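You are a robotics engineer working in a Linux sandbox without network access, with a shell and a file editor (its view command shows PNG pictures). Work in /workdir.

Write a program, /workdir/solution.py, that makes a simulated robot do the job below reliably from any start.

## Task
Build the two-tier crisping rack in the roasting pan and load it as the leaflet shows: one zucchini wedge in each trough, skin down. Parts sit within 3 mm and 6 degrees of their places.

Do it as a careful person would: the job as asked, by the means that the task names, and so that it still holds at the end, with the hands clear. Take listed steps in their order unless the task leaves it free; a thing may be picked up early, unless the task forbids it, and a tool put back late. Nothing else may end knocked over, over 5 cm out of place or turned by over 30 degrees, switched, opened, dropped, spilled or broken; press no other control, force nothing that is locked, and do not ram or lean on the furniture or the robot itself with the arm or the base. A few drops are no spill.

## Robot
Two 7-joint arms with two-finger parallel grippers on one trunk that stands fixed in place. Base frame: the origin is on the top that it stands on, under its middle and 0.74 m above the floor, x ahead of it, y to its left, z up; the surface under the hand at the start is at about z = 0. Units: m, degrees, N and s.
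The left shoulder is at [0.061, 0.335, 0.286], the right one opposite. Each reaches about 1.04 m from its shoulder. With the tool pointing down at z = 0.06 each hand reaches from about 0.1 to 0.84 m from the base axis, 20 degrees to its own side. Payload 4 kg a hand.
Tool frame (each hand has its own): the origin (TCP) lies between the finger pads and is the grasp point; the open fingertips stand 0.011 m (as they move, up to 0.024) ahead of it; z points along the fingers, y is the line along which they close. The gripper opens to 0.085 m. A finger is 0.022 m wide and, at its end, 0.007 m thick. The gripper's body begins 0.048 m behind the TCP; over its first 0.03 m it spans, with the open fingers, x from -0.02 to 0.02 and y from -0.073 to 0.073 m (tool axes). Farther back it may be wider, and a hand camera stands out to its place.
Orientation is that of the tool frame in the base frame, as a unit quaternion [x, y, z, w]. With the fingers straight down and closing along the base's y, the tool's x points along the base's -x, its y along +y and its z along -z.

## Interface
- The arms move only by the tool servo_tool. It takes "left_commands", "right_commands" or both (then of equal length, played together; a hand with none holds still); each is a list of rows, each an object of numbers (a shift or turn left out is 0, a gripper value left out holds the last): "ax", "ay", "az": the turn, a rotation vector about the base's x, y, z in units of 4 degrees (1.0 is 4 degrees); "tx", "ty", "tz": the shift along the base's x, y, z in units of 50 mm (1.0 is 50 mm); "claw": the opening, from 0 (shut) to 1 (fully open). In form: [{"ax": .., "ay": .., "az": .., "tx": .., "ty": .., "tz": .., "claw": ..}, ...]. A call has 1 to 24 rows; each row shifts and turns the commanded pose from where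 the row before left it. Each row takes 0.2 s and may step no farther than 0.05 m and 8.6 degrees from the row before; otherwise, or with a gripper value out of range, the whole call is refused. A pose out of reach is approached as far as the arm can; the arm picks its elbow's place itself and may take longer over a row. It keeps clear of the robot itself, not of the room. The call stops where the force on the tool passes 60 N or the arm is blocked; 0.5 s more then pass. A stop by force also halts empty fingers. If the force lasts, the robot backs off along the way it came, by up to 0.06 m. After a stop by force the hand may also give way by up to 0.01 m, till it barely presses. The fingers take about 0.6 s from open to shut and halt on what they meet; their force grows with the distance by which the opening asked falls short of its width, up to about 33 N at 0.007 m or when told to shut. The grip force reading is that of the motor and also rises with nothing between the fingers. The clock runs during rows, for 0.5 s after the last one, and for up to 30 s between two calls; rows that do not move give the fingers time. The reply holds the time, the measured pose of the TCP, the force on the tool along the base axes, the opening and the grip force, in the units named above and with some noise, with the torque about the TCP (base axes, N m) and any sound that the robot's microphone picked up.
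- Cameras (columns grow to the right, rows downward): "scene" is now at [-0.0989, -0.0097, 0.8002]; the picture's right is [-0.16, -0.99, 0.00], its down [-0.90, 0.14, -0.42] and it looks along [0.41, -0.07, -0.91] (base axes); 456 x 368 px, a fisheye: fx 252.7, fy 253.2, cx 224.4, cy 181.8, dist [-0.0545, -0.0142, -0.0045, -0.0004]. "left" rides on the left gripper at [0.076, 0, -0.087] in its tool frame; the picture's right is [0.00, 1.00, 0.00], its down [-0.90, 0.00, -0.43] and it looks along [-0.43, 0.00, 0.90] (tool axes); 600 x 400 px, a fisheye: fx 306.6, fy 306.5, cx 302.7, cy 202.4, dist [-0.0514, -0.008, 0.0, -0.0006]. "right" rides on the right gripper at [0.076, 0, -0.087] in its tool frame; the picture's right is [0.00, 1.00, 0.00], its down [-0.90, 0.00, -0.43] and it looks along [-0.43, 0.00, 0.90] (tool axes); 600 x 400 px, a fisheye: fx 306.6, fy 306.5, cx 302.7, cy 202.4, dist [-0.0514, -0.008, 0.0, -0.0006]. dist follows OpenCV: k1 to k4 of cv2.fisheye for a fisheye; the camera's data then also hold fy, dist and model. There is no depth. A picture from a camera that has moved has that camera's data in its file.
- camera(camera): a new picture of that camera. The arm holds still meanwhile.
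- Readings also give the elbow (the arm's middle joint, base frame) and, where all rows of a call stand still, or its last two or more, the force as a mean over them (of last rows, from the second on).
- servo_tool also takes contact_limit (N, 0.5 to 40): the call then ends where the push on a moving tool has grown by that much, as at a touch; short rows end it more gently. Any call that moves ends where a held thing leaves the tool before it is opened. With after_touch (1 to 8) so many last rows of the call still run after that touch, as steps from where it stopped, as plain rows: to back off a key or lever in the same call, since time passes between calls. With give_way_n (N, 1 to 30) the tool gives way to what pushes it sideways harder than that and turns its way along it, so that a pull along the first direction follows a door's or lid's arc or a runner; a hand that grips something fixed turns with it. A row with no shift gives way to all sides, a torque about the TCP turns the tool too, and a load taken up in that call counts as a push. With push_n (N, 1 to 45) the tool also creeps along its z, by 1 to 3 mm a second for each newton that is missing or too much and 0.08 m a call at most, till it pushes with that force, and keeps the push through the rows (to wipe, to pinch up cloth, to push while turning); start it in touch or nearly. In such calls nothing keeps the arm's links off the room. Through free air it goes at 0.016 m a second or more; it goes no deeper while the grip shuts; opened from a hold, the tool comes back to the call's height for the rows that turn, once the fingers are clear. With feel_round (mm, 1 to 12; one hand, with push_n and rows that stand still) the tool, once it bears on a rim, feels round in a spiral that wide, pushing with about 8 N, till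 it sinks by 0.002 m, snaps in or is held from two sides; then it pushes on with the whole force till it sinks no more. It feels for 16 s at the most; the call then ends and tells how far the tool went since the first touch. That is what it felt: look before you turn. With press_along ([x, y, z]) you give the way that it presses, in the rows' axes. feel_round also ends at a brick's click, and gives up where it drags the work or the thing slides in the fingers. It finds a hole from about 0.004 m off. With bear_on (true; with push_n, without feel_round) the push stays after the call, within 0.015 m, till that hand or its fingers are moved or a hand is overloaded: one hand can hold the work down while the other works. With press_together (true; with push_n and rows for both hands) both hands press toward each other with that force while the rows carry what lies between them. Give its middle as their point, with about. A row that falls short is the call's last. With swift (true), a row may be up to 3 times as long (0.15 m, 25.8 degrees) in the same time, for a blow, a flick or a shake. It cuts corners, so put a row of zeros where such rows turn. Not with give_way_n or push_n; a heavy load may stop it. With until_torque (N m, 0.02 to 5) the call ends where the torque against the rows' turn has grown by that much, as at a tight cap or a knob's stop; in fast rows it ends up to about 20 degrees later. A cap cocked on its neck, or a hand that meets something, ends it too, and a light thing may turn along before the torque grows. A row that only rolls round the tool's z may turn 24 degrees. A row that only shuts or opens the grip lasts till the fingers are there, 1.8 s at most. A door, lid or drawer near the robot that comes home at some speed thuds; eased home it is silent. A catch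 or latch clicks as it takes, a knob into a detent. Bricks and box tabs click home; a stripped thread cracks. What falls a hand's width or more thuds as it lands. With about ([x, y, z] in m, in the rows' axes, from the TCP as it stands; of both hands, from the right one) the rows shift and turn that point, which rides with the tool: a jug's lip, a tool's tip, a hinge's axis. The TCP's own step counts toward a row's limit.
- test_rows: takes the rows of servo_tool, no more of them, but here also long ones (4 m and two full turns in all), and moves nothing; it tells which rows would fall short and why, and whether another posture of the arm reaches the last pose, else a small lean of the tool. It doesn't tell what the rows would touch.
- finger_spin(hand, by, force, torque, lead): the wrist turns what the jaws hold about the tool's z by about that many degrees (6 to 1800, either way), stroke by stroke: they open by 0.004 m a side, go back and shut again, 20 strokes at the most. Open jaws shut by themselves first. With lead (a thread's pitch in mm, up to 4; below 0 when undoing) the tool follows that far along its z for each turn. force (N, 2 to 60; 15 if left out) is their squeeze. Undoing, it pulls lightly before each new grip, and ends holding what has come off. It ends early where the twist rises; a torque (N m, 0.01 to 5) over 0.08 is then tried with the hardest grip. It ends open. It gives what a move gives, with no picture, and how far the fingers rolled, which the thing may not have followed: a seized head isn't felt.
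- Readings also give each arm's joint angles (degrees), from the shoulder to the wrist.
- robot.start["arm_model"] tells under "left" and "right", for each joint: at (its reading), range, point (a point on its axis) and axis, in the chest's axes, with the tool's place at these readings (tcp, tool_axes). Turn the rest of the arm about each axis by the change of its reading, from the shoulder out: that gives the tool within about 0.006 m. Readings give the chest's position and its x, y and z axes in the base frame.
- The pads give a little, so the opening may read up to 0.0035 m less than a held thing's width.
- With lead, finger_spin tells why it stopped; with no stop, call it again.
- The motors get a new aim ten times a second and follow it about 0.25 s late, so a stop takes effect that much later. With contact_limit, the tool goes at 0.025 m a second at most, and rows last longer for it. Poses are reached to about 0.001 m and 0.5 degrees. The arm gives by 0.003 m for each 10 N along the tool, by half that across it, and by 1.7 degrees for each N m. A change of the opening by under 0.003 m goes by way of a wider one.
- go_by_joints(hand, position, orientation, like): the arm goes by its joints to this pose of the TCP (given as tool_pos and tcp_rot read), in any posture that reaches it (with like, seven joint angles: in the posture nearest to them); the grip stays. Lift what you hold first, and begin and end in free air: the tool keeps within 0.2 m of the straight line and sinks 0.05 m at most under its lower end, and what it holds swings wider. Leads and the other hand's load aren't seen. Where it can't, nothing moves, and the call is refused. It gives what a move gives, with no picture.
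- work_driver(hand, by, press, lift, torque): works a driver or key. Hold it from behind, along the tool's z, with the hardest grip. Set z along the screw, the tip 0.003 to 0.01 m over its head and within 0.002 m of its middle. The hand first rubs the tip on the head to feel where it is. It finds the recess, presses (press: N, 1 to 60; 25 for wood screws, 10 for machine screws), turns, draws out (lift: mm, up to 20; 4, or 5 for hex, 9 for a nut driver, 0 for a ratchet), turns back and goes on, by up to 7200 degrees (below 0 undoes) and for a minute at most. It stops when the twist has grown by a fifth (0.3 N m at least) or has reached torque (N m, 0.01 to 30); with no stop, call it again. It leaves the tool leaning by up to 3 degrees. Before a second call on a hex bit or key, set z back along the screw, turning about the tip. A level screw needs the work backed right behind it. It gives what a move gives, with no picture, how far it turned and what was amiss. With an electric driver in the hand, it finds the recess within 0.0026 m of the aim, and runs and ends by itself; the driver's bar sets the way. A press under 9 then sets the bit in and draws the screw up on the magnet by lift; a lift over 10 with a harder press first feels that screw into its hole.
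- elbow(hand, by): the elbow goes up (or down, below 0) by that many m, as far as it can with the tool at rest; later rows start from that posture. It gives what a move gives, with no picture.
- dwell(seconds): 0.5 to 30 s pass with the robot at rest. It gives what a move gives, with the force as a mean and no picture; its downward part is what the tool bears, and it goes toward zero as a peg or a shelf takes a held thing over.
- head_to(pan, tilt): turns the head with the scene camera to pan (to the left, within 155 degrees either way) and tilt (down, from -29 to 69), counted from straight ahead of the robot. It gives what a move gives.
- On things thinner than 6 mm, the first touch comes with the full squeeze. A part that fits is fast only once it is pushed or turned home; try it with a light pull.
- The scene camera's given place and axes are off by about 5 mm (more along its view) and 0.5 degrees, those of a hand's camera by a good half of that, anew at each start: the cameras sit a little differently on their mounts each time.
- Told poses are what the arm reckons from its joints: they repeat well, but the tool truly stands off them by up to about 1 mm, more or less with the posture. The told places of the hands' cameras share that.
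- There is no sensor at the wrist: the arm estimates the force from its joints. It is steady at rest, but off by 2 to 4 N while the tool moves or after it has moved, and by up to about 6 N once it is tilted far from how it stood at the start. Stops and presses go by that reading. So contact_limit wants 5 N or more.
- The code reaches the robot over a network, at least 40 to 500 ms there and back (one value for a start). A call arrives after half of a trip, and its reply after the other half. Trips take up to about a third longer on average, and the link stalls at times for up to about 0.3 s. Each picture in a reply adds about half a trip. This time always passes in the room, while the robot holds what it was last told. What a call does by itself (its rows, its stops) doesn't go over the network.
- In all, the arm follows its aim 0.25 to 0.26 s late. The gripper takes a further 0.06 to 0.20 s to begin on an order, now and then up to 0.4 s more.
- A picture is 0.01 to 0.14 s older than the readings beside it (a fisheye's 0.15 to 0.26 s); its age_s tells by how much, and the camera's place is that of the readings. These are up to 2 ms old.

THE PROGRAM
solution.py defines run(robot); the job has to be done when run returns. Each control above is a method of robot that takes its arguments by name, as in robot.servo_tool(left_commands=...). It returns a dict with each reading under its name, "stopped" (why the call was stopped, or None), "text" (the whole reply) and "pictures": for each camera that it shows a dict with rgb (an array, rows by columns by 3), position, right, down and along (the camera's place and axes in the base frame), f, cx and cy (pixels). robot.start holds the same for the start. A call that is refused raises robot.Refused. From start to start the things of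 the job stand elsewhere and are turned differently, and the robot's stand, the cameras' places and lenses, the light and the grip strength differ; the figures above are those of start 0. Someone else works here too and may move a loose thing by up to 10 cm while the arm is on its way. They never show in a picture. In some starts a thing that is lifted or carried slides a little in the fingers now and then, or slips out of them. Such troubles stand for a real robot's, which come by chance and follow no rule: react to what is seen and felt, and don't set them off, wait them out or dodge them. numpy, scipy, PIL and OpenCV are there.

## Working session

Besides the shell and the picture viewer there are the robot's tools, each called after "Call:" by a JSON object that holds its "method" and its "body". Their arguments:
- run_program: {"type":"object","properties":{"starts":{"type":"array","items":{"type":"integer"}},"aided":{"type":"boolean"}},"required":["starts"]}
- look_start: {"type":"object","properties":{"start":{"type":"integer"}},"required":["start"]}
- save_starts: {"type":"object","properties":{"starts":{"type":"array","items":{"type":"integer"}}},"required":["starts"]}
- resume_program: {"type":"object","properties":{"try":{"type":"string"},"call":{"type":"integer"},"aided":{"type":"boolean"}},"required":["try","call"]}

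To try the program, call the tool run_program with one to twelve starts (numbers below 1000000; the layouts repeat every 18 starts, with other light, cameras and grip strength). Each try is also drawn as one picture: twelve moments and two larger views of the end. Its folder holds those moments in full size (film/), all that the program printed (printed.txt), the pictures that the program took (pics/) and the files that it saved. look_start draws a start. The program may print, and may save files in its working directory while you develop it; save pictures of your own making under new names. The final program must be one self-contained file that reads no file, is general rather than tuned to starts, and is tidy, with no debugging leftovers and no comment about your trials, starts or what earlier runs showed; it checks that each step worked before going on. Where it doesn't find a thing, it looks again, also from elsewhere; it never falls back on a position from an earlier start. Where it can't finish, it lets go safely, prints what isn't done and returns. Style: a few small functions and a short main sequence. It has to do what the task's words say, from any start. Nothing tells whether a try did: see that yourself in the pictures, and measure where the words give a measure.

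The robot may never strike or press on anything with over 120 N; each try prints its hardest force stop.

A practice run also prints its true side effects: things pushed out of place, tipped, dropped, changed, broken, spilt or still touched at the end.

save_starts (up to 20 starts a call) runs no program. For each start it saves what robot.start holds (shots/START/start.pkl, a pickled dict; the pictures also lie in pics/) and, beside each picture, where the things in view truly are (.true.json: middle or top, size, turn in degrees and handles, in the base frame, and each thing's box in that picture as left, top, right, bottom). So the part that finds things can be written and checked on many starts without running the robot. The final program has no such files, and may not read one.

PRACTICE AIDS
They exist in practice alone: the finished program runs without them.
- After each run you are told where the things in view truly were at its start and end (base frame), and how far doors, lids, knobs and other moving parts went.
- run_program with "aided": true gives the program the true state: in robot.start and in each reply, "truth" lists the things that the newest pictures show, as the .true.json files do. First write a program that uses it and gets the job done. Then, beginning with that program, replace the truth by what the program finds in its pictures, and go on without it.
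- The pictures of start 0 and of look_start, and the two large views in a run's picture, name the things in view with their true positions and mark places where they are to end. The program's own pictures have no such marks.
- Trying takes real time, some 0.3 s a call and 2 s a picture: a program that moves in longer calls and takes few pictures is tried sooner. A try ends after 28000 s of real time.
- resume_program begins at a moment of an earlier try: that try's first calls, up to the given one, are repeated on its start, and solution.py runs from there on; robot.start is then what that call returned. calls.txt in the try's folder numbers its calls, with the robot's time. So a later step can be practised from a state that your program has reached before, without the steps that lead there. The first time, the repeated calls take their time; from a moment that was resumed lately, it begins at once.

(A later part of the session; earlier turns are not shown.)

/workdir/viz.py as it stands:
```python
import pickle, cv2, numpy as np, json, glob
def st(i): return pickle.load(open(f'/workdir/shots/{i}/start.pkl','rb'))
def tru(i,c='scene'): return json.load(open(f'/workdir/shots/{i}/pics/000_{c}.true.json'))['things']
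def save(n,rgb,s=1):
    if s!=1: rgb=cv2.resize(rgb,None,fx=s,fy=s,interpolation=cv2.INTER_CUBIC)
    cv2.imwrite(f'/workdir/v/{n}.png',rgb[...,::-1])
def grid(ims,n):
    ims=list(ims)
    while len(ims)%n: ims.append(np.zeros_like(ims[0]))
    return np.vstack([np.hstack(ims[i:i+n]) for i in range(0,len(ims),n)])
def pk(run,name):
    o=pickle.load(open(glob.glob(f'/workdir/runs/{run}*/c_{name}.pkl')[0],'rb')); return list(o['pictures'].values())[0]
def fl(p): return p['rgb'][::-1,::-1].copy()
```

View /workdir/v/a.png

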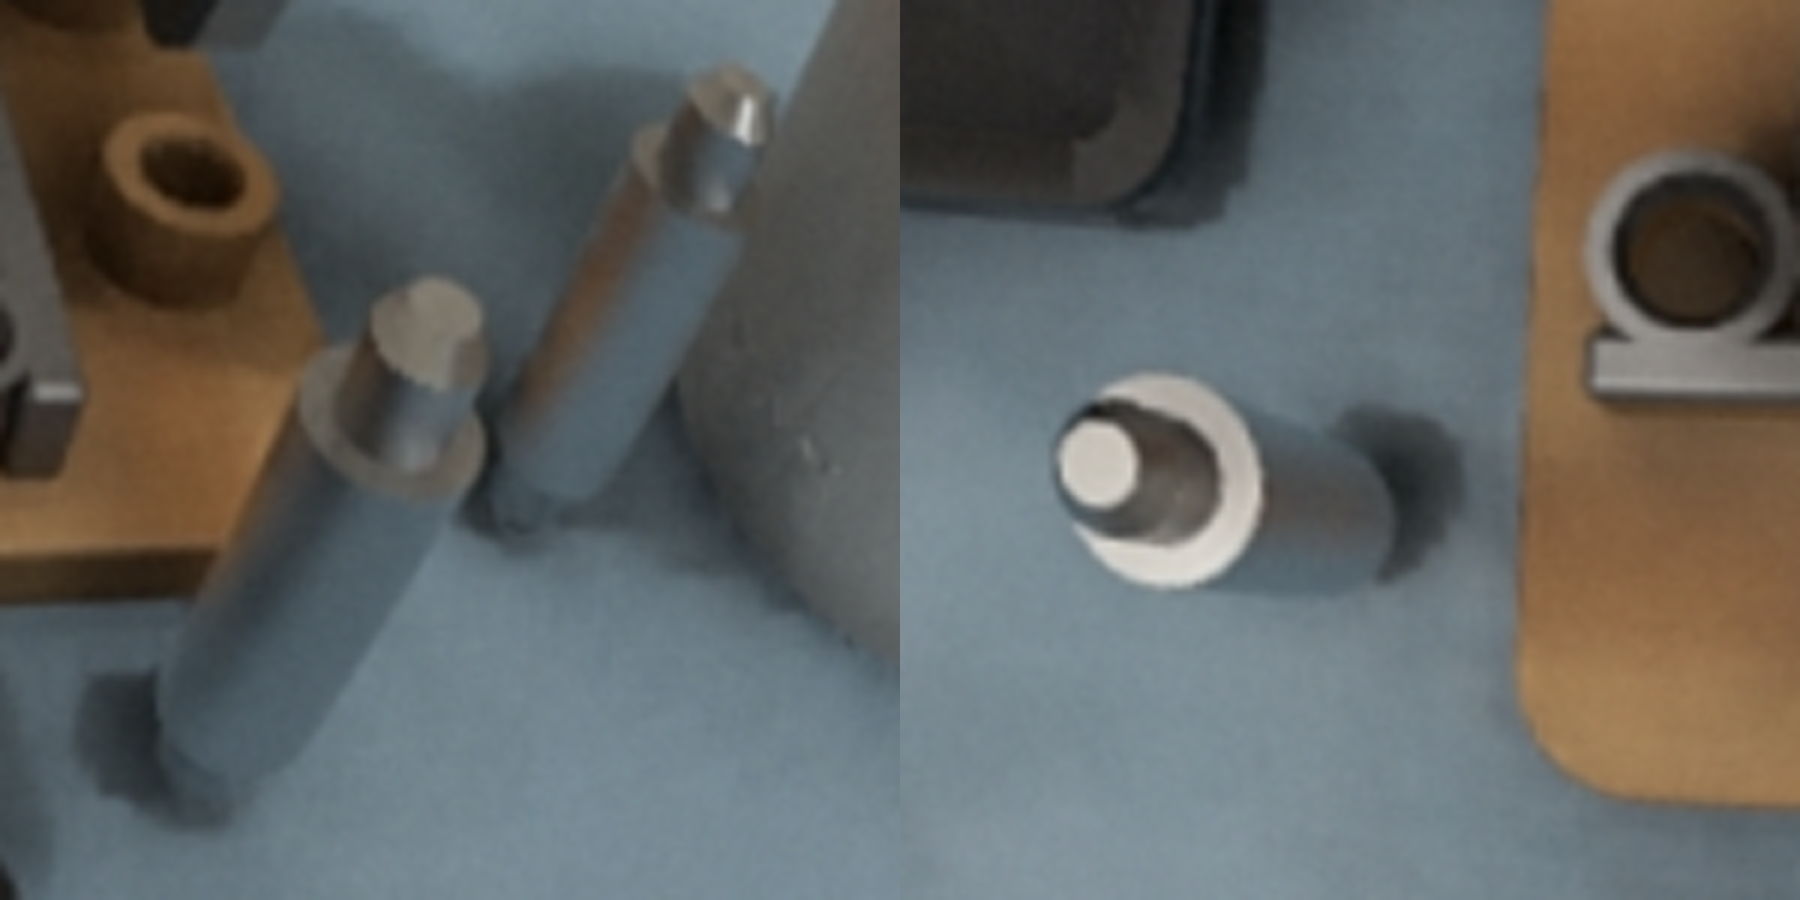

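```bash
cd /workdir; cat > lib1.py <<'E'
import numpy as np, pickle, time, cv2
from scipy.spatial.transform import Rotation as Rot
np.set_printoptions(precision=4,suppress=True)
def rv(v): return cv2.Rodrigues(np.asarray(v,float))[0]
def down(yaw=0,tilt=0):
    return (Rot.from_euler('z',yaw,degrees=True)*Rot.from_euler('y',tilt,degrees=True)*Rot.from_quat([0,1,0,0])).as_matrix()
def campose(target,dist,yaw,tilt):
    R=down(yaw,tilt); al=R@[-0.43,0,0.903]; c=np.array(target)-al*dist
    return c-R@[0.076,0,-0.087],R
class Kin:
    def __init__(s,start,h):
        m=start['arm_model'][h]; c=np.array(start['chest position'])
        s.at=np.array(m['at']); s.pt=np.array(m['point'])+c; s.ax=np.array(m['axis']); s.ax/=np.linalg.norm(s.ax,axis=1)[:,None]
        s.tcp=np.array(m['tcp'])+c; s.R=Rot.from_matrix(np.array(m['tool_axes']).T).as_matrix(); s.rng=np.array(m['range'])
        s.sg=-1 if h=='left' else 1
    def fk(s,q):
        R=np.eye(3); t=np.zeros(3); P=[];Ax=[]
        for a,p,d in zip(s.ax,s.pt,np.radians(np.array(q)-s.at)):
            P.append(R@p+t); Ax.append(R@a)
            r=rv(a*d); t=t+R@(p-r@p); R=R@r
        return R@s.tcp+t,R@s.R,np.array(P),np.array(Ax)
    def ik(s,p,R,q3=0):
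        W=np.array(p)-0.3095*R[:,2]; d=W-s.pt[1]
        best=None
        for q7 in (120,0,-120):
            q=np.array([s.sg*np.degrees(np.arctan2(d[1],d[0])),15,q3,90,0,75,q7],float); fr=[0,1,3,4,5,6]
            for it in range(60):
                t,Q,P,A=s.fk(q); e=np.r_[p-t,0.3*Rot.from_matrix(R@Q.T).as_rotvec()]
                if np.linalg.norm(e)<1e-5: break
                J=np.vstack([np.cross(A,t-P).T,0.3*A.T])[:,fr]
                dq=np.degrees(J.T@np.linalg.solve(J@J.T+1e-5*np.eye(6),e)); q[fr]+=dq*min(1,20/abs(dq).max())
            q=(q+180)%360-180
            if np.linalg.norm(e)<1e-4 and (q>s.rng[:,0]).all() and (q<s.rng[:,1]).all(): return q
        print('noik',q.round(0))
class A:
    def __init__(s,robot):
        s.r=robot; s.last=robot.start; s.n=0; s.k={h:Kin(robot.start,h) for h in ('left','right')}
    def pose(s,h): return np.array(s.last[h+'_tool_pos']),Rot.from_quat(s.last[h+'_tcp_rot']).as_matrix()
    def rows(s,h,p,R,claw=None,step=0.045,astep=8):
        p0,R0=s.pose(h); d=np.array(p)-p0; w=np.degrees(Rot.from_matrix(R@R0.T).as_rotvec())
        n=int(max(1,np.ceil(np.linalg.norm(d)/step),np.ceil(np.linalg.norm(w)/astep)))
        row=dict(zip(['tx','ty','tz','ax','ay','az'],map(float,[*(d/n/0.05),*(w/n/4)])))
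        if claw is not None: row['claw']=claw
        return [dict(row) for _ in range(n)]
    def rep(s,tag,h,p,R,t):
        q,Q=s.pose(h)
        print(tag,h,np.round(p,4),'err',(1000*(q-p)).round(1),'%.2f'%np.degrees(Rot.from_matrix(Q@R.T).magnitude()),s.last['stopped'],'t',s.last['t'],'F',s.last[h+'_contact_force'],'w',s.last[h+'_grip_width'],s.last[h+'_grasp_force'],'J',np.round(s.last[h+'_joint angles']).astype(int),'%.1f'%(time.time()-t),[ (k,v) for k,v in s.last.items() if not k.startswith(('left','right','chest','head')) and k not in ('text','t','stopped','truth','pictures')])
    def go(s,h,p,R,claw=None,step=0.045,hold=0,**kw):
        rows=s.rows(h,p,R,claw,step)+[{'tx':0.0}]*hold
        while rows:
            t=time.time()
            s.last=s.r.servo_tool(**{h+'_commands':rows[:24]},**kw); rows=rows[24:]
            s.rep('go',h,p,R,t)
            if s.last['stopped']: break
        return s.last
    def grip(s,h,w):
        t=time.time(); p,R=s.pose(h); s.last=s.r.servo_tool(**{h+'_commands':[{'claw':w/0.085}]}); s.rep('grip %.3f'%w,h,p,R,t)
    def jo(s,h,p,R,q3=0):
        q=s.k[h].ik(np.array(p),R,q3); t=time.time()
        try:
            s.last=s.r.go_by_joints(hand=h,position=list(map(float,p)),orientation=list(map(float,Rot.from_matrix(R).as_quat())),**({} if q is None else dict(like=list(map(float,q)))))
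        except s.r.Refused as e: print('REFUSED',h,p,e); return False
        s.rep('jo %s'%(None if q is None else q.round().astype(int)),h,p,R,t); return True
    def cam(s,c,name):
        o=s.r.camera(camera=c); o['state']={k:v for k,v in s.last.items() if k not in ('pictures','truth')}
        pickle.dump(o,open(f'c_{name}.pkl','wb')); return o
    def tr(s,name):
        print('   TRUTH',[(t['centre'],t['yaw'],t['tilt']) for t in s.last['truth'] if t['name'].startswith(name)])
E
cat lib1.py > solution.py; cat >> solution.py <<'E'
def run(robot):
    a=A(robot); L,R='left','right'
    a.jo(L,[0.3,0.3,0.3],down(-20)); a.jo(R,[0.35,-0.4,0.25],down(0))
    # tray
    a.go(R,[0.28,-0.45,0.12],down(0),claw=0.4); a.go(R,[0.28,-0.45,0.12],down(0)); a.cam(R,'tg0')
    a.go(R,[0.28,-0.45,0.052],down(0),step=0.02); a.go(R,[0.28,-0.45,0.052],down(0)); a.cam(R,'tg1')
    a.grip(R,0); a.cam(R,'tg2')
    a.go(R,[0.28,-0.45,0.15],down(0),step=0.02); a.cam(R,'tg3'); a.tr('trough')
    a.go(R,[0.308,-0.127,0.2],down(1)); a.cam(R,'tg4'); a.tr('trough')
    a.jo(L,*campose([0.308,-0.01,0.17],0.16,-90,-62)); a.cam(L,'tside1')
    a.go(L,*campose([0.308,-0.01,0.17],0.16,-90,-45)); a.cam(L,'tside2')
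    a.go(R,[0.308,-0.127,0.2],down(60)); a.cam(L,'tside3')
    a.go(L,*campose([0.308,-0.05,0.17],0.18,-90,-62)); a.go(R,[0.308,-0.127,0.2],down(90)); a.cam(L,'tside4')
    a.go(L,[0.3,0.3,0.3],down(-45))
    a.go(R,[0.308,-0.127,0.09],down(1)); a.go(R,[0.308,-0.127,0.075],down(1)); a.cam(R,'tp0'); a.tr('trough')
    a.go(R,[0.308,-0.127,0.035],down(1),step=0.004,contact_limit=6); a.cam(R,'tp1'); a.tr('trough')
    a.grip(R,0.03); p,Q=a.pose(R); a.go(R,p+[0,0,0.12],Q,); a.grip(R,0.085); a.cam(R,'tp2'); a.tr('trough'); a.tr('roast')
    a.go(R,*campose([0.308,-0.127,0.01],0.2,0,20)); a.cam(R,'tp3')
    a.go(R,*campose([0.308,-0.2,0.01],0.17,-60,10)); a.cam(R,'tp4')
    a.go(R,*campose([0.308,-0.2,0.01],0.17,60,10)); a.cam(R,'tp5')
    # post
    a.jo(R,[0.127,-0.131,0.16],down(90,0)); a.cam(R,'pg0'); a.cam('scene','pg0s')
    a.jo(R,[0.16,-0.11,0.16],down(45,0)); a.cam(R,'pg1')
    a.go(R,[0.127,-0.131,0.13],down(45,0),claw=0.5); a.cam(R,'pg2')
    a.go(R,[0.127,-0.131,0.058],down(45,0),step=0.02); a.go(R,[0.127,-0.131,0.058],down(45,0)); a.cam(R,'pg3')
    a.grip(R,0); a.go(R,[0.127,-0.131,0.2],down(45,0),step=0.03); a.cam(R,'pg4'); a.tr('rack post')
    a.go(R,[0.308,-0.127,0.2],down(90,0)); a.cam(R,'pg5')
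    a.jo(L,*campose([0.308,-0.127,0.19],0.17,-90,-64)); a.cam(L,'pside1')
    a.go(R,[0.308,-0.127,0.2],down(0,0)); a.cam(L,'pside2')
    a.go(L,[0.3,0.3,0.3],down(-45)); a.cam('scene','pg5s')
E
```

```text
(no output)
```

Call:
{"method": "run_program", "body": {"starts": [0], "aided": true}}

```text
start 0: the program ran to its end; ended at 127 s after 60 calls; force stops 0; side effects: ck post1 is still touched; picture: runs/004_start0/film.png
truly, at the start (base frame, m): roasting pan middle [0.308, -0.127, 0.012], turned -89.0 degrees; trough tray middle [0.28, -0.45, 0.036], turned -90.0 degrees; zucchini wedge middle [0.201, 0.275, 0.029], turned 83.0 degrees; zucchini wedge middle [0.141, 0.134, 0.015], turned 13.0 degrees; zucchini wedge middle [0.239, 0.191, 0.029], turned -74.0 degrees; zucchini wedge middle [0.446, -0.051, 0.015], turned -31.0 degrees; trough tray middle [0.418, -0.45, 0.036], turned -90.0 degrees; zucchini wedge middle [0.448, 0.319, 0.015], turned 36.0 degrees; zucchini wedge middle [0.279, 0.103, 0.028], turned -74.0 degrees; zucchini wedge middle [0.328, 0.354, 0.023], turned -31.0 degrees; zucchini wedge middle [0.439, 0.089, 0.03], turned -34.0 degrees; rack post middle [0.202, -0.287, 0.037], turned 118.0 degrees; rack post middle [0.127, -0.131, 0.037], turned 111.0 degrees; rack post middle [0.148, -0.179, 0.037], turned -105.0 degrees; rack post middle [0.144, -0.323, 0.037], turned 140.0 degrees; leaflet middle [0.612, -0.022, 0.133], turned -92.0 degrees
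truly, at the end (base frame, m): roasting pan middle [0.308, -0.127, 0.012], turned -89.0 degrees; trough tray middle [0.308, -0.127, 0.028], turned -89.0 degrees; zucchini wedge middle [0.201, 0.275, 0.029], turned 83.0 degrees; zucchini wedge middle [0.141, 0.134, 0.015], turned 13.0 degrees; zucchini wedge middle [0.239, 0.191, 0.029], turned -74.0 degrees; zucchini wedge middle [0.446, -0.051, 0.015], turned -31.0 degrees; trough tray middle [0.418, -0.45, 0.036], turned -90.0 degrees; zucchini wedge middle [0.448, 0.319, 0.015], turned 36.0 degrees; zucchini wedge middle [0.279, 0.103, 0.028], turned -74.0 degrees; zucchini wedge middle [0.328, 0.354, 0.023], turned -31.0 degrees; zucchini wedge middle [0.439, 0.089, 0.03], turned -34.0 degrees; rack post middle [0.202, -0.287, 0.037], turned 118.0 degrees; rack post middle [0.307, -0.127, 0.166], turned 66.0 degrees; rack post middle [0.148, -0.179, 0.037], turned -105.0 degrees; rack post middle [0.144, -0.323, 0.037], turned 140.0 degrees; orange t-shirt middle [0.283, 0.435, 0.031], its own corners (two of the hem, then the upper outer ends) [[0.361, 0.439, 0.001], [0.289, 0.432, 0.001], [0.233, 0.534, 0.001], [0.337, 0.358, 0.001]], the middle of its top edge [0.197, 0.459, 0.005], 21% lying open
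72.6 F [0.0, 0.5, 0.3] w 0.0853 0.1 J [  96   55  104  123  -53   82 -150] 1.8 []
   TRUTH [([0.308, -0.127, 0.028], -89.0, 0), ([0.418, -0.45, 0.036], -90.0, 0)]
   TRUTH [([0.308, -0.127, 0.012], -89.0, 0)]
go right [ 0.3306 -0.127   0.1014] err [-0.   0.3 -0.3] 0.20 None t 73.8 F [0.4, 0.1, 1.9] w 0.0853 0.0 J [  74   61   82  110  -54   92 -151] 1.1 []
go right [ 0.3152 -0.2125  0.075 ] err [0.1 0.1 0. ] 0.30 None t 76.2 F [-0.7, 0.6, -0.9] w 0.0853 0.0 J [  68   65   96  135  -67   87 -174] 2.5 []
go right [ 0.3152 -0.1875  0.075 ] err [0.5 1.5 0.4] 0.22 None t 80.1 F [0.0, 0.5, 0.2] w 0.0853 0.1 J [ 84  54  82 127 -53  63 -91] 3.3 []
jo [  71    0    0  138    0   41 -161] right [ 0.127 -0.131  0.16 ] err [0.  0.3 0.4] 0.16 None t 84.6 F [0.1, -0.5, -1.4] w 0.0853 0.0 J [  73    0    2  138    0   41 -161] 4.4 []
jo [ 65   5   0 134   0  41 160] right [ 0.16 -0.11  0.16] err [-0.1 -0.3  0.1] 0.37 None t 101.6 F [-0.5, 0.0, 0.3] w 0.0853 0.1 J [ 57   5  -9 134   1  42 158] 15.1 []
go right [ 0.127 -0.131  0.13 ] err [-0.2 -0.4  0.2] 0.21 None t 102.7 F [0.9, 0.5, 0.9] w 0.0432 0.0 J [ 67   6  -5 142   1  33 153] 1.0 []
go right [ 0.127 -0.131  0.058] err [ 0.5  1.7 17.5] 0.29 None t 108.1 F [-0.2, -0.9, -0.1] w 0.0432 0.0 J [ 19  53 -86 145  69  58  68] 4.5 []
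go right [ 0.127 -0.131  0.058] err [ 0.5  2.7 13.4] 0.31 None t 108.8 F [1.0, -0.5, 0.3] w 0.0432 0.1 J [ 20  54 -86 145  70  60  67] 1.4 []
grip 0.000 right [ 0.1275 -0.1283  0.0714] err [ 0.8 -0.2  0.2] 0.16 None t 109.9 F [0.7, 0.3, 0.7] w 0.0191 33.0 J [ 20  54 -86 145  70  60  67] 1.3 []
go right [ 0.127 -0.131  0.2  ] err [-0.4  0.1 -0.7] 0.41 None t 111.5 F [0.0, 0.2, -0.9] w 0.0191 33.1 J [   3   46 -114  132   43   76   86] 2.8 []
   TRUTH [([0.202, -0.287, 0.037], 118.0, 0), ([0.125, -0.134, 0.165], 110.0, 1), ([0.148, -0.179, 0.037], -105.0, 0), ([0.144, -0.323, 0.037], 140.0, 0)]
go right [ 0.308 -0.127  0.2  ] err [-0.7 -1.   0. ] 0.23 None t 113.3 F [0.3, 1.1, -0.6] w 0.0191 32.7 J [  -6   74 -120  116   61  108  150] 1.8 []
jo [  26   27    0  137 -108   58  -16] left [ 0.308  -0.0685  0.2218] err [ 0.1 -0.2 -0.3] 0.35 None t 120.3 F [0.2, 1.1, 1.9] w 0.0853 0.2 J [  25   27   -1  137 -107   58  -16] 6.4 []
go right [ 0.308 -0.127  0.2  ] err [1.4 0.7 0.6] 0.16 None t 123.4 F [0.5, 0.1, -0.6] w 0.0188 32.8 J [-16  50 -99 116  51  80  81] 3.0 []
go left [0.3 0.3 0.3] err [0.  1.7 0.1] 0.65 None t 126.7 F [-2.6, 0.2, -0.3] w 0.0853 0.1 J [ -12   -8  -16  115   -2   72 -138] 3.5 []
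```

```bash
cd /workdir; head -32 runs/004_start0/printed.txt | cut -c1-220; python3 -c "
from viz import *
save('a',grid([fl(pk('004',n)) for n in ['tg0','tg2','tg4','tp1']],2),1.5)
save('b',grid([fl(pk('004',n)) for n in ['tside1','tside2','tside3','tside4']],2),1.5)
save('c',grid([fl(pk('004',n)) for n in ['pg1','pg5','pside1','pside2']],2),1.5)
"
```

```text
jo [   7   -8    0  115    0   73 -167] left [0.3 0.3 0.3] err [ 0.  -0.4  0.3] 0.23 None t 16.2 F [-1.8, -2.7, 0.8] w 0.0853 0.1 J [   4   -8   -2  115    0   73 -166] 10.1 []
jo [ -14    3    0  115    0   62 -166] right [ 0.35 -0.4   0.25] err [ 0.1  0.2 -0.3] 0.28 None t 32.0 F [-0.7, 1.5, 0.5] w 0.0853 0.0 J [ -12    3    2  115    0   62 -166] 11.3 []
go right [ 0.28 -0.45  0.12] err [-0.5 -0.4  0.6] 0.36 None t 33.4 F [-0.2, -0.6, 1.5] w 0.0345 0.0 J [ -23   12    8  137   -3   32 -147] 1.9 []
go right [ 0.28 -0.45  0.12] err [ 0.6  0.2 -0.4] 0.11 None t 34.2 F [-0.5, -0.7, 1.1] w 0.0345 0.0 J [ -22   12    8  137   -3   32 -147] 0.6 []
go right [ 0.28  -0.45   0.052] err [-0.5 -0.5 -0.4] 0.43 None t 35.6 F [-1.4, 0.8, -0.1] w 0.0345 0.0 J [ -26   25    3  142   -5   14 -146] 0.8 []
go right [ 0.28  -0.45   0.052] err [0.8 0.3 0.7] 0.54 None t 36.4 F [-1.6, 0.2, -0.5] w 0.0345 0.1 J [ -26   25    3  142   -5   13 -146] 0.5 []
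grip 0.000 right [ 0.2808 -0.4497  0.0527] err [-0.1  0.3 -0.1] 0.58 None t 37.6 F [-0.3, -0.4, 0.3] w 0.0119 33.1 J [ -27   25    3  142   -5   13 -146] 1.4 []
go right [ 0.28 -0.45  0.15] err [ 0.  -0.3  0.4] 0.28 None t 39.3 F [-0.1, 1.2, -2.7] w 0.0119 32.5 J [ -22    7    8  134   -1   39 -149] 3.1 []
   TRUTH [([0.279, -0.451, 0.134], -90.0, 0), ([0.418, -0.45, 0.036], -90.0, 0)]
go right [ 0.308 -0.127  0.2  ] err [-0.7  0.4 -0.7] 0.23 None t 44.8 F [0.5, -1.6, -2.6] w 0.0119 33.0 J [  97   56  112  119  -50   90 -150] 6.2 []
   TRUTH [([0.307, -0.126, 0.184], -89.0, 0), ([0.418, -0.45, 0.036], -90.0, 0)]
jo [  4  28   0 143 -89  62 -11] left [0.308  0.0374 0.2033] err [-0.4 -0.2 -0.2] 0.19 None t 53.5 F [-1.5, -0.5, 1.7] w 0.0853 0.0 J [  3  28  -2 142 -89  61 -11] 8.5 []
go left [0.308  0.0256 0.2157] err [0.2 0.4 0.3] 0.32 None t 54.8 F [-1.8, 0.0, 0.9] w 0.0853 0.1 J [ 19  12   0 135 -74  45 -47] 1.5 []
go right [ 0.308 -0.127  0.2  ] err [ 0.4 -0.1 -0.2] 0.36 None t 57.1 F [0.4, 0.0, -0.6] w 0.0119 32.5 J [ 101   42  101  120  -43   75 -103] 2.3 []
go left [0.308  0.0174 0.2042] err [0.3 0.1 0.3] 0.10 None t 58.4 F [0.0, 0.1, 1.3] w 0.0853 0.0 J [  6  28  -4 142 -93  59 -12] 1.2 []
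go right [ 0.308 -0.127  0.2  ] err [ 0.6 -0.1 -0.5] 0.36 None t 59.8 F [1.2, -0.7, -2.7] w 0.0119 32.7 J [102  35  94 119 -38  68 -81] 1.4 []
go left [0.3 0.3 0.3] err [-0.4 -0.1 -0.9] 0.35 None t 63.0 F [-2.3, 0.0, 1.1] w 0.0853 0.1 J [ -12   -8  -16  115   -2   73 -138] 4.3 []
go right [ 0.308 -0.127  0.09 ] err [-0.1 -0.5  0.7] 0.17 None t 65.9 F [-0.2, 0.1, -2.2] w 0.0119 33.0 J [  93   61   95  129  -64   76 -145] 3.8 []
go right [ 0.308 -0.127  0.075] err [ 0.4  0.1 -0.1] 0.15 None t 66.7 F [0.1, 0.2, -2.1] w 0.0119 32.6 J [  92   63   93  130  -67   75 -143] 1.8 []
   TRUTH [([0.309, -0.127, 0.059], -89.0, 0), ([0.418, -0.45, 0.036], -90.0, 0)]
go right [ 0.308 -0.127  0.035] err [-0.2 -0.4  9.1] 0.15 stopped in row 10 (right hand): the force on the tool changed by as much as was asked; the commanded pose now lies on the row's line, as far along as the tool got
   TRUTH [([0.308, -0.127, 0.028], -89.0, 0), ([0.418, -0.45, 0.036], -90.0, 0)]
grip 0.030 right [ 0.3078 -0.1274  0.0441] err [ 0.1  0.2 -0.1] 0.00 None t 70.3 F [-0.3, 0.5, 1.3] w 0.0304 0.0 J [  90   66   88  131  -73   73 -140] 1.1 []
go right [ 0.3079 -0.1272  0.164 ] err [0.  0.2 0.2] 0.16 None t 71.4 F [-0.1, 0.4, 0.5] w 0.0304 0.1 J [  97   55  105  123  -53   82 -150] 1.1 []
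grip 0.085 right [ 0.3079 -0.127   0.1642] err [ 0.3 -0.2 -0.4] 0.46 None t 72.6 F [0.0, 0.5, 0.3] w 0.0853 0.1 J [  96   55  104  123  -53   82 -150] 1.8 []
   TRUTH [([0.308, -0.127, 0.028], -89.0, 0), ([0.418, -0.45, 0.036], -90.0, 0)]
   TRUTH [([0.308, -0.127, 0.012], -89.0, 0)]
go right [ 0.3306 -0.127   0.1014] err [-0.   0.3 -0.3] 0.20 None t 73.8 F [0.4, 0.1, 1.9] w 0.0853 0.0 J [  74   61   82  110  -54   92 -151] 1.1 []
go right [ 0.3152 -0.2125  0.075 ] err [0.1 0.1 0. ] 0.30 None t 76.2 F [-0.7, 0.6, -0.9] w 0.0853 0.0 J [  68   65   96  135  -67   87 -174] 2.5 []
go right [ 0.3152 -0.1875  0.075 ] err [0.5 1.5 0.4] 0.22 None t 80.1 F [0.0, 0.5, 0.2] w 0.0853 0.1 J [ 84  54  82 127 -53  63 -91] 3.3 []
jo [  71    0    0  138    0   41 -161] right [ 0.127 -0.131  0.16 ] err [0.  0.3 0.4] 0.16 None t 84.6 F [0.1, -0.5, -1.4] w 0.0853 0.0 J [  73    0    2  138    0   41 -161] 4.4 []
jo [ 65   5   0 134   0  41 160] right [ 0.16 -0.11  0.16] err [-0.1 -0.3  0.1] 0.37 None t 101.6 F [-0.5, 0.0, 0.3] w 0.0853 0.1 J [ 57   5  -9 134   1  42 158] 15.1 []
```

View /workdir/v/a.png

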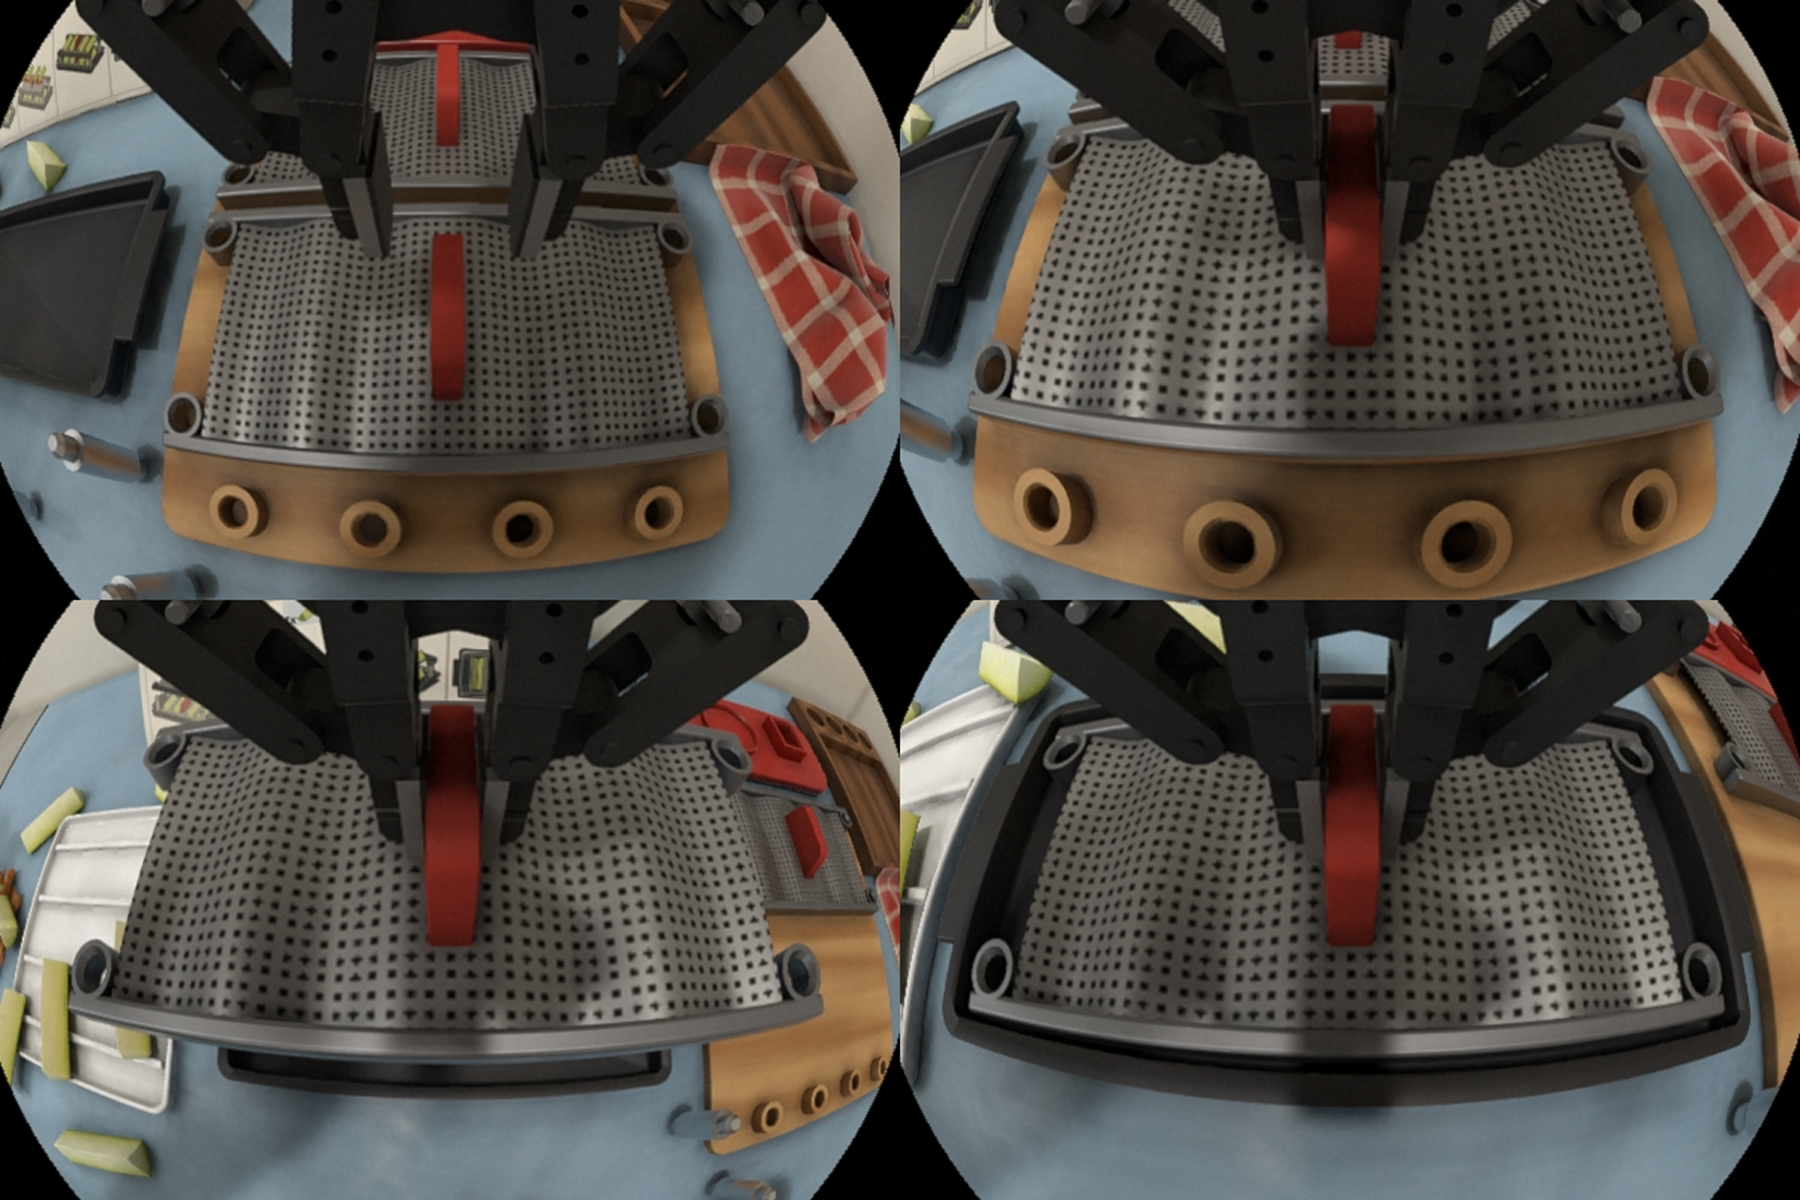

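View /workdir/v/b.png

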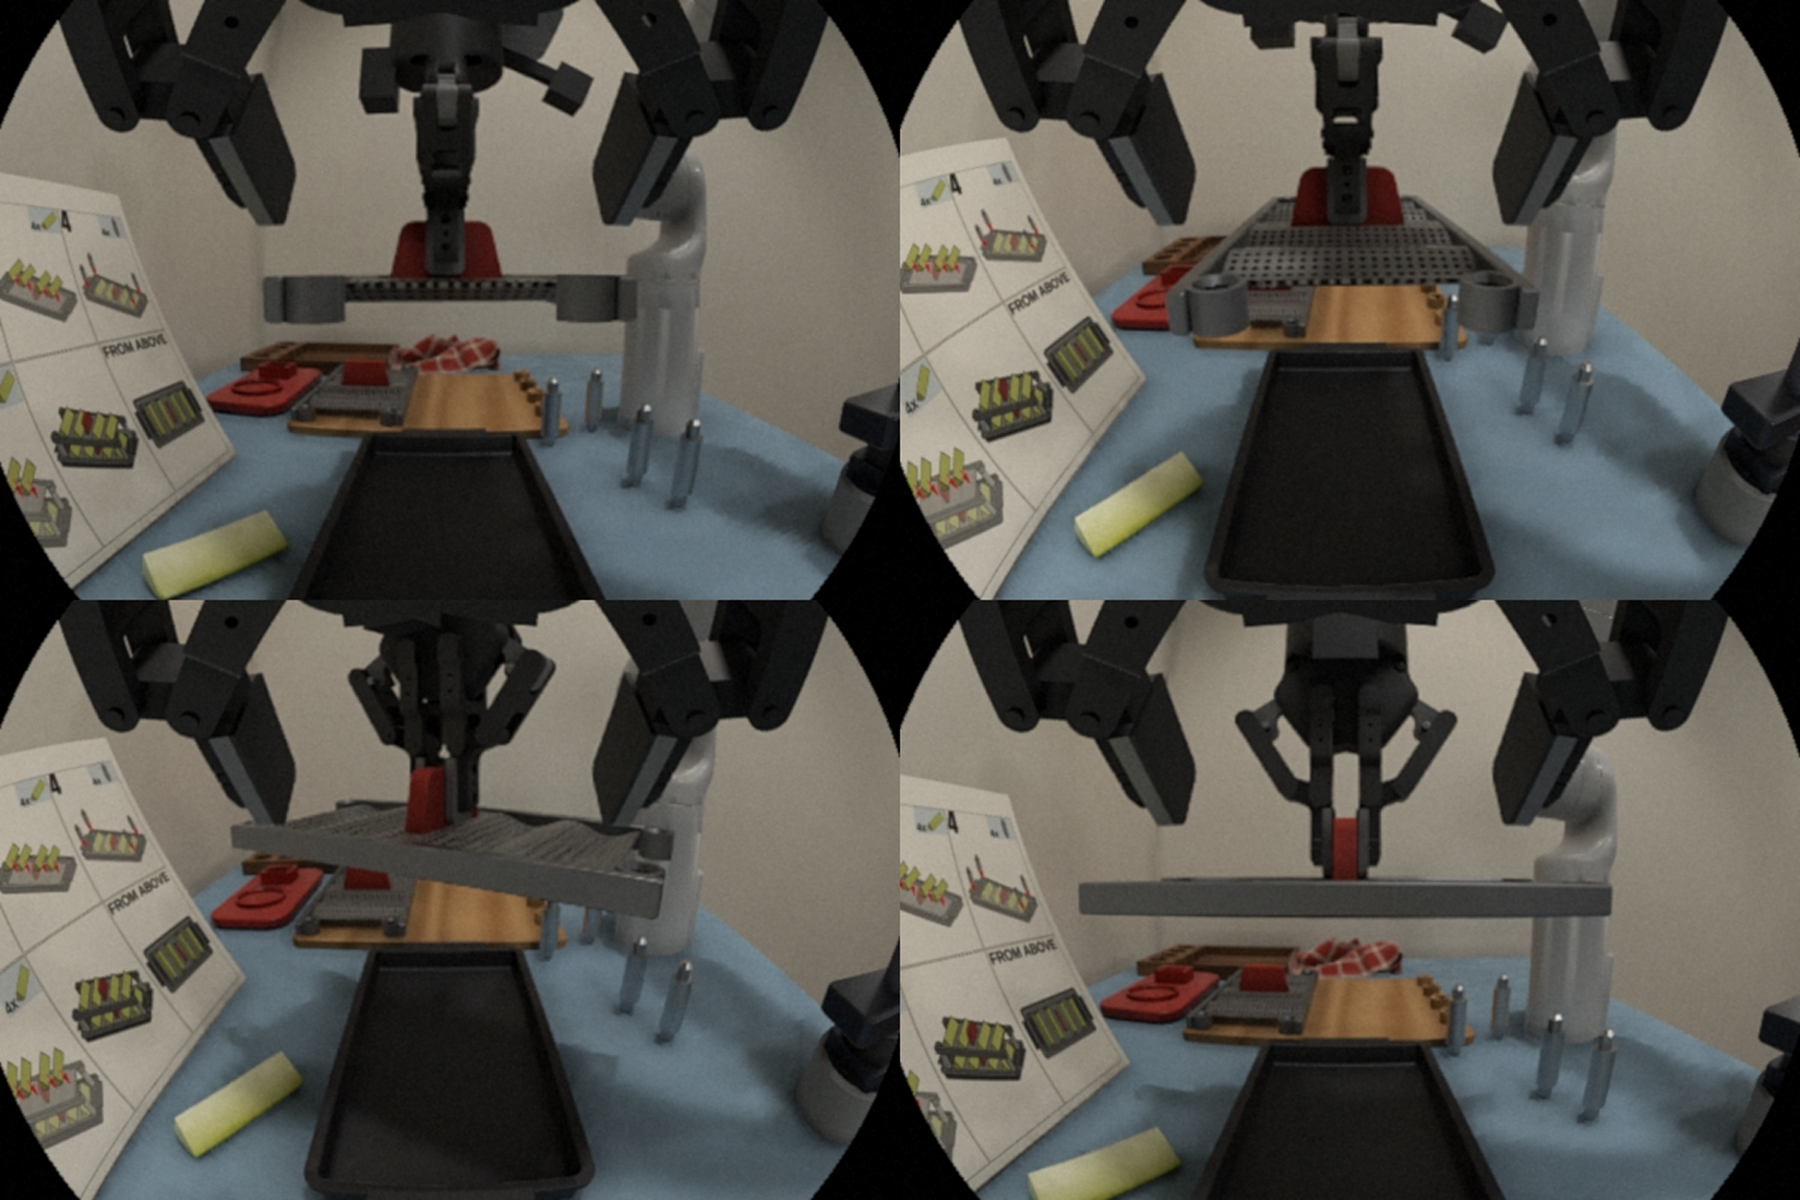

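View /workdir/v/c.png

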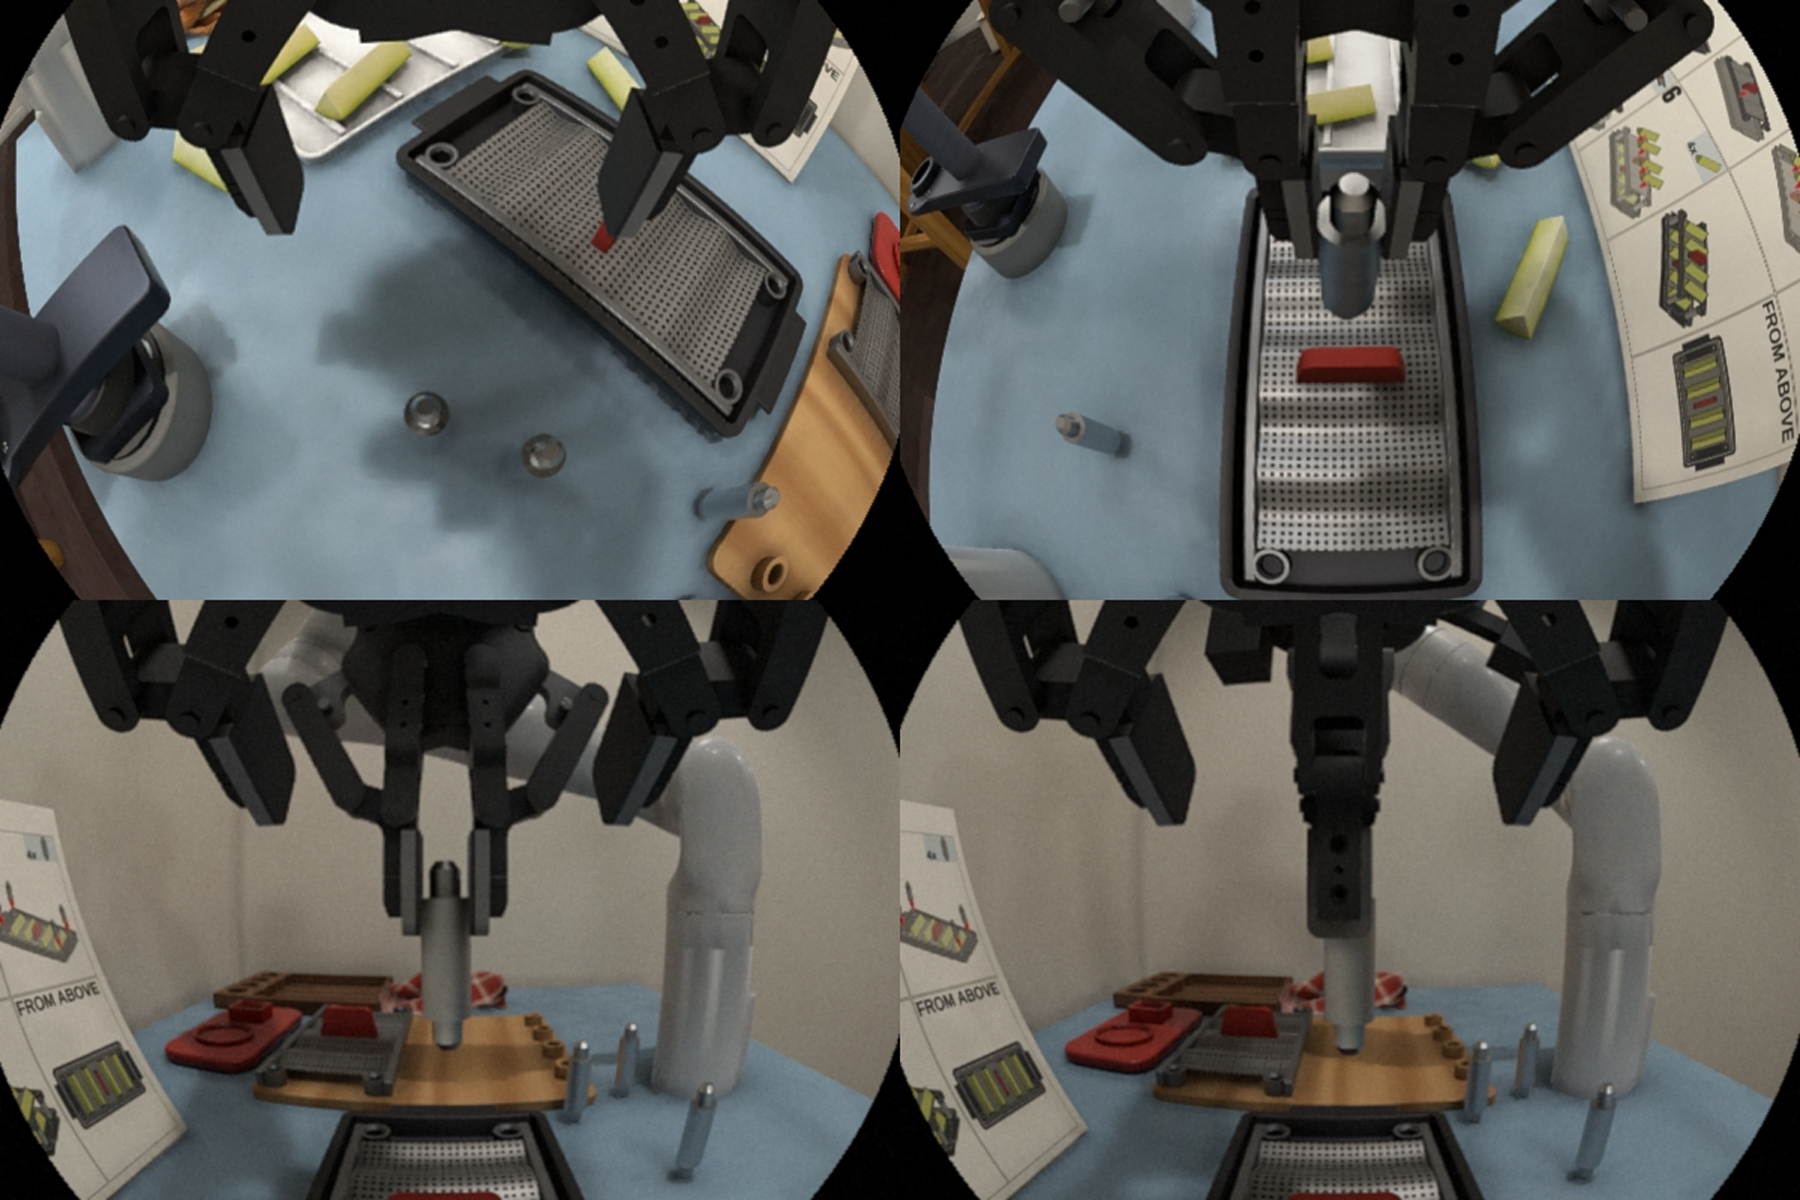

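```bash
cd /workdir; cat > vis0.py <<'E'
import numpy as np, cv2
from scipy.ndimage import map_coordinates
from scipy.optimize import least_squares
np.set_printoptions(precision=4,suppress=True,linewidth=160)
def rv(v): return cv2.Rodrigues(np.asarray(v,float))[0]
def rz(d): return rv([0,0,np.radians(d)])
class View:
    def __init__(s,p,corr=None):
        s.rgb=p['rgb']; s.p0=np.array(p['position'],float); R=np.array([p['right'],p['down'],p['along']],float).T
        u,_,vt=np.linalg.svd(R); s.R0=u@vt
        s.f=np.array([p['f'],p['fy']]); s.c=np.array([p['cx'],p['cy']]); s.k=np.array(p['dist']); s.set(np.zeros(6) if corr is None else corr)
        s.img=cv2.GaussianBlur(s.rgb.astype(np.float32),(0,0),0.6); s.gray=s.img.mean(2)
    def set(s,c): s.pos=s.p0+s.R0@c[:3]; s.R=s.R0@rv(c[3:])
    def proj(s,P):
        q=(np.asarray(P)-s.pos)@s.R; r=np.hypot(q[...,0],q[...,1])+1e-12; t=np.arctan2(r,q[...,2]); t2=t*t
        td=t*(1+t2*(s.k[0]+t2*(s.k[1]+t2*(s.k[2]+t2*s.k[3]))))
        return q[...,:2]*(td/r)[...,None]*s.f+s.c
    def ray(s,uv):
        m=(np.asarray(uv,float)-s.c)/s.f; td=np.linalg.norm(m,axis=-1)+1e-12; t=td.copy()
        for _ in range(12):
            t2=t*t; t=td/(1+t2*(s.k[0]+t2*(s.k[1]+t2*(s.k[2]+t2*s.k[3]))))
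        return np.concatenate([m*(np.sin(t)/td)[...,None],np.cos(t)[...,None]],-1)@s.R.T
    def onz(s,uv,z):
        d=s.ray(uv); return s.pos+d*((z-s.pos[2])/d[...,2])[...,None]
    def plane(s,o,ex,ey,xr,yr,res):
        X,Y=np.meshgrid(np.arange(*xr,res),np.arange(*yr,res)); uv=s.proj(np.array(o)+X[...,None]*np.array(ex)+Y[...,None]*np.array(ey)).astype(np.float32)
        return cv2.remap(s.rgb,uv[...,0],uv[...,1],cv2.INTER_CUBIC)
def ruler(im,xr,yr,res,step=0.01):
    im=im.copy()
    for x in np.arange(np.ceil(xr[0]/step)*step,xr[1],step):
        c=int(round((x-xr[0])/res)); im[::6,min(c,im.shape[1]-1)]=(0,255,255); cv2.putText(im,'%d'%round(x*1000),(c+2,12),0,0.4,(255,255,0),1)
    for y in np.arange(np.ceil(yr[0]/step)*step,yr[1],step):
        c=int(round((y-yr[0])/res)); im[min(c,im.shape[0]-1),::6]=(0,255,255); cv2.putText(im,'%d'%round(y*1000),(2,c-2),0,0.4,(255,255,0),1)
    return im
E
cat > ba0.py <<'E'
from viz import *; from vis0 import *
import itertools,sys
def calib(pics):
    V=[View(p) for p in pics]; sift=cv2.SIFT_create(contrastThreshold=0.015); F=[]
    for v in V:
        g=cv2.cvtColor(v.rgb,cv2.COLOR_RGB2GRAY); k,d=sift.detectAndCompute(g,None); F.append((np.array([x.pt for x in k])-0.25,d))
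    M=[]
    for i,j in itertools.combinations(range(len(V)),2):
        m=cv2.BFMatcher().knnMatch(F[i][1],F[j][1],k=2); m=[a for a,b in m if a.distance<0.7*b.distance]
        if not m: continue
        a=F[i][0][[x.queryIdx for x in m]]; b=F[j][0][[x.trainIdx for x in m]]; ok=np.linalg.norm(a-b,axis=1)>4
        if ok.sum(): M.append((i,j,a[ok],b[ok]))
    def res(c):
        for v in V: v.set(c)
        o=[]
        for i,j,a,b in M:
            ra,rb=V[i].ray(a),V[j].ray(b); t=V[j].pos-V[i].pos; t/=np.linalg.norm(t)
            e=np.einsum('ij,ij->i',np.cross(t,ra),rb); o.append(306*e/np.sqrt((np.cross(t,ra)**2).sum(1)+(np.cross(t,rb)**2).sum(1)))
        return np.concatenate(o+[c[:3]/0.003*0.3,c[3:]/0.005*0.3])
    c=np.zeros(6)
    for fs in (3,1,0.5): c=least_squares(res,c,loss='cauchy',f_scale=fs,x_scale=1e-3).x
    r=res(c); print(len(r),(abs(r)<1).sum(),np.median(abs(r)),c[:3]*1000,np.degrees(c[3:])); return c
if __name__=='__main__':
    R=[pk('003',n) for n in ['t1','t2','t3','t4','p1','p2']]+[pk('004',n) for n in ['tg0','tp2','tp3','tp4','tp5','pg0','pg1','pg2','pg4','pg5']]
    L=[pk('003',n) for n in ['leaf1','leaf2','leaf3','w1','w2','w3']]+[pk('004',n) for n in ['tside1','tside2','tside4','pside1']]
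    np.save('cR0',calib(R)); np.save('cL0',calib(L))
E
python3 ba0.py
python3 -c "
from viz import *; from vis0 import *
cL=np.load('cL0.npy'); cR=np.load('cR0.npy')
xr=(-0.05,0.05); yr=(-0.06,0.085); res=0.00015
a=ruler(View(pk('004','pside1'),cL).plane([0.3073,-0.128,0.2],[1,0,0],[0,0,-1],xr,yr,res),xr,yr,res)
b=ruler(View(pk('004','pside2'),cL).plane([0.3094,-0.1263,0.2],[1,0,0],[0,0,-1],xr,yr,res),xr,yr,res)
save('a',np.clip(np.hstack([a,b])*1.4,0,255).astype(np.uint8))
xr=(-0.165,0.165); yr=(-0.08,0.08); res=0.0002
r=rz(1)
a=ruler(View(pk('004','tp3'),cR).plane([0.308,-0.127,0.020],r@[0,-1,0],r@[-1,0,0],xr,yr,res),xr,yr,res)
b=ruler(View(pk('003','p1'),cR).plane([0.308,-0.127,0.024],r@[0,-1,0],r@[-1,0,0],xr,yr,res),xr,yr,res)
save('b',np.clip(np.vstack([a,b])*1.4,0,255).astype(np.uint8))
"
```

```text
5472 884 25.581062859091183 [ 1.9353  2.1502 -2.8435] [-0.1343  0.1497 -0.3241]
2851 1398 1.0628562304863818 [-2.7443 -2.2299  0.9703] [ 0.1896 -0.132   0.3474]
```

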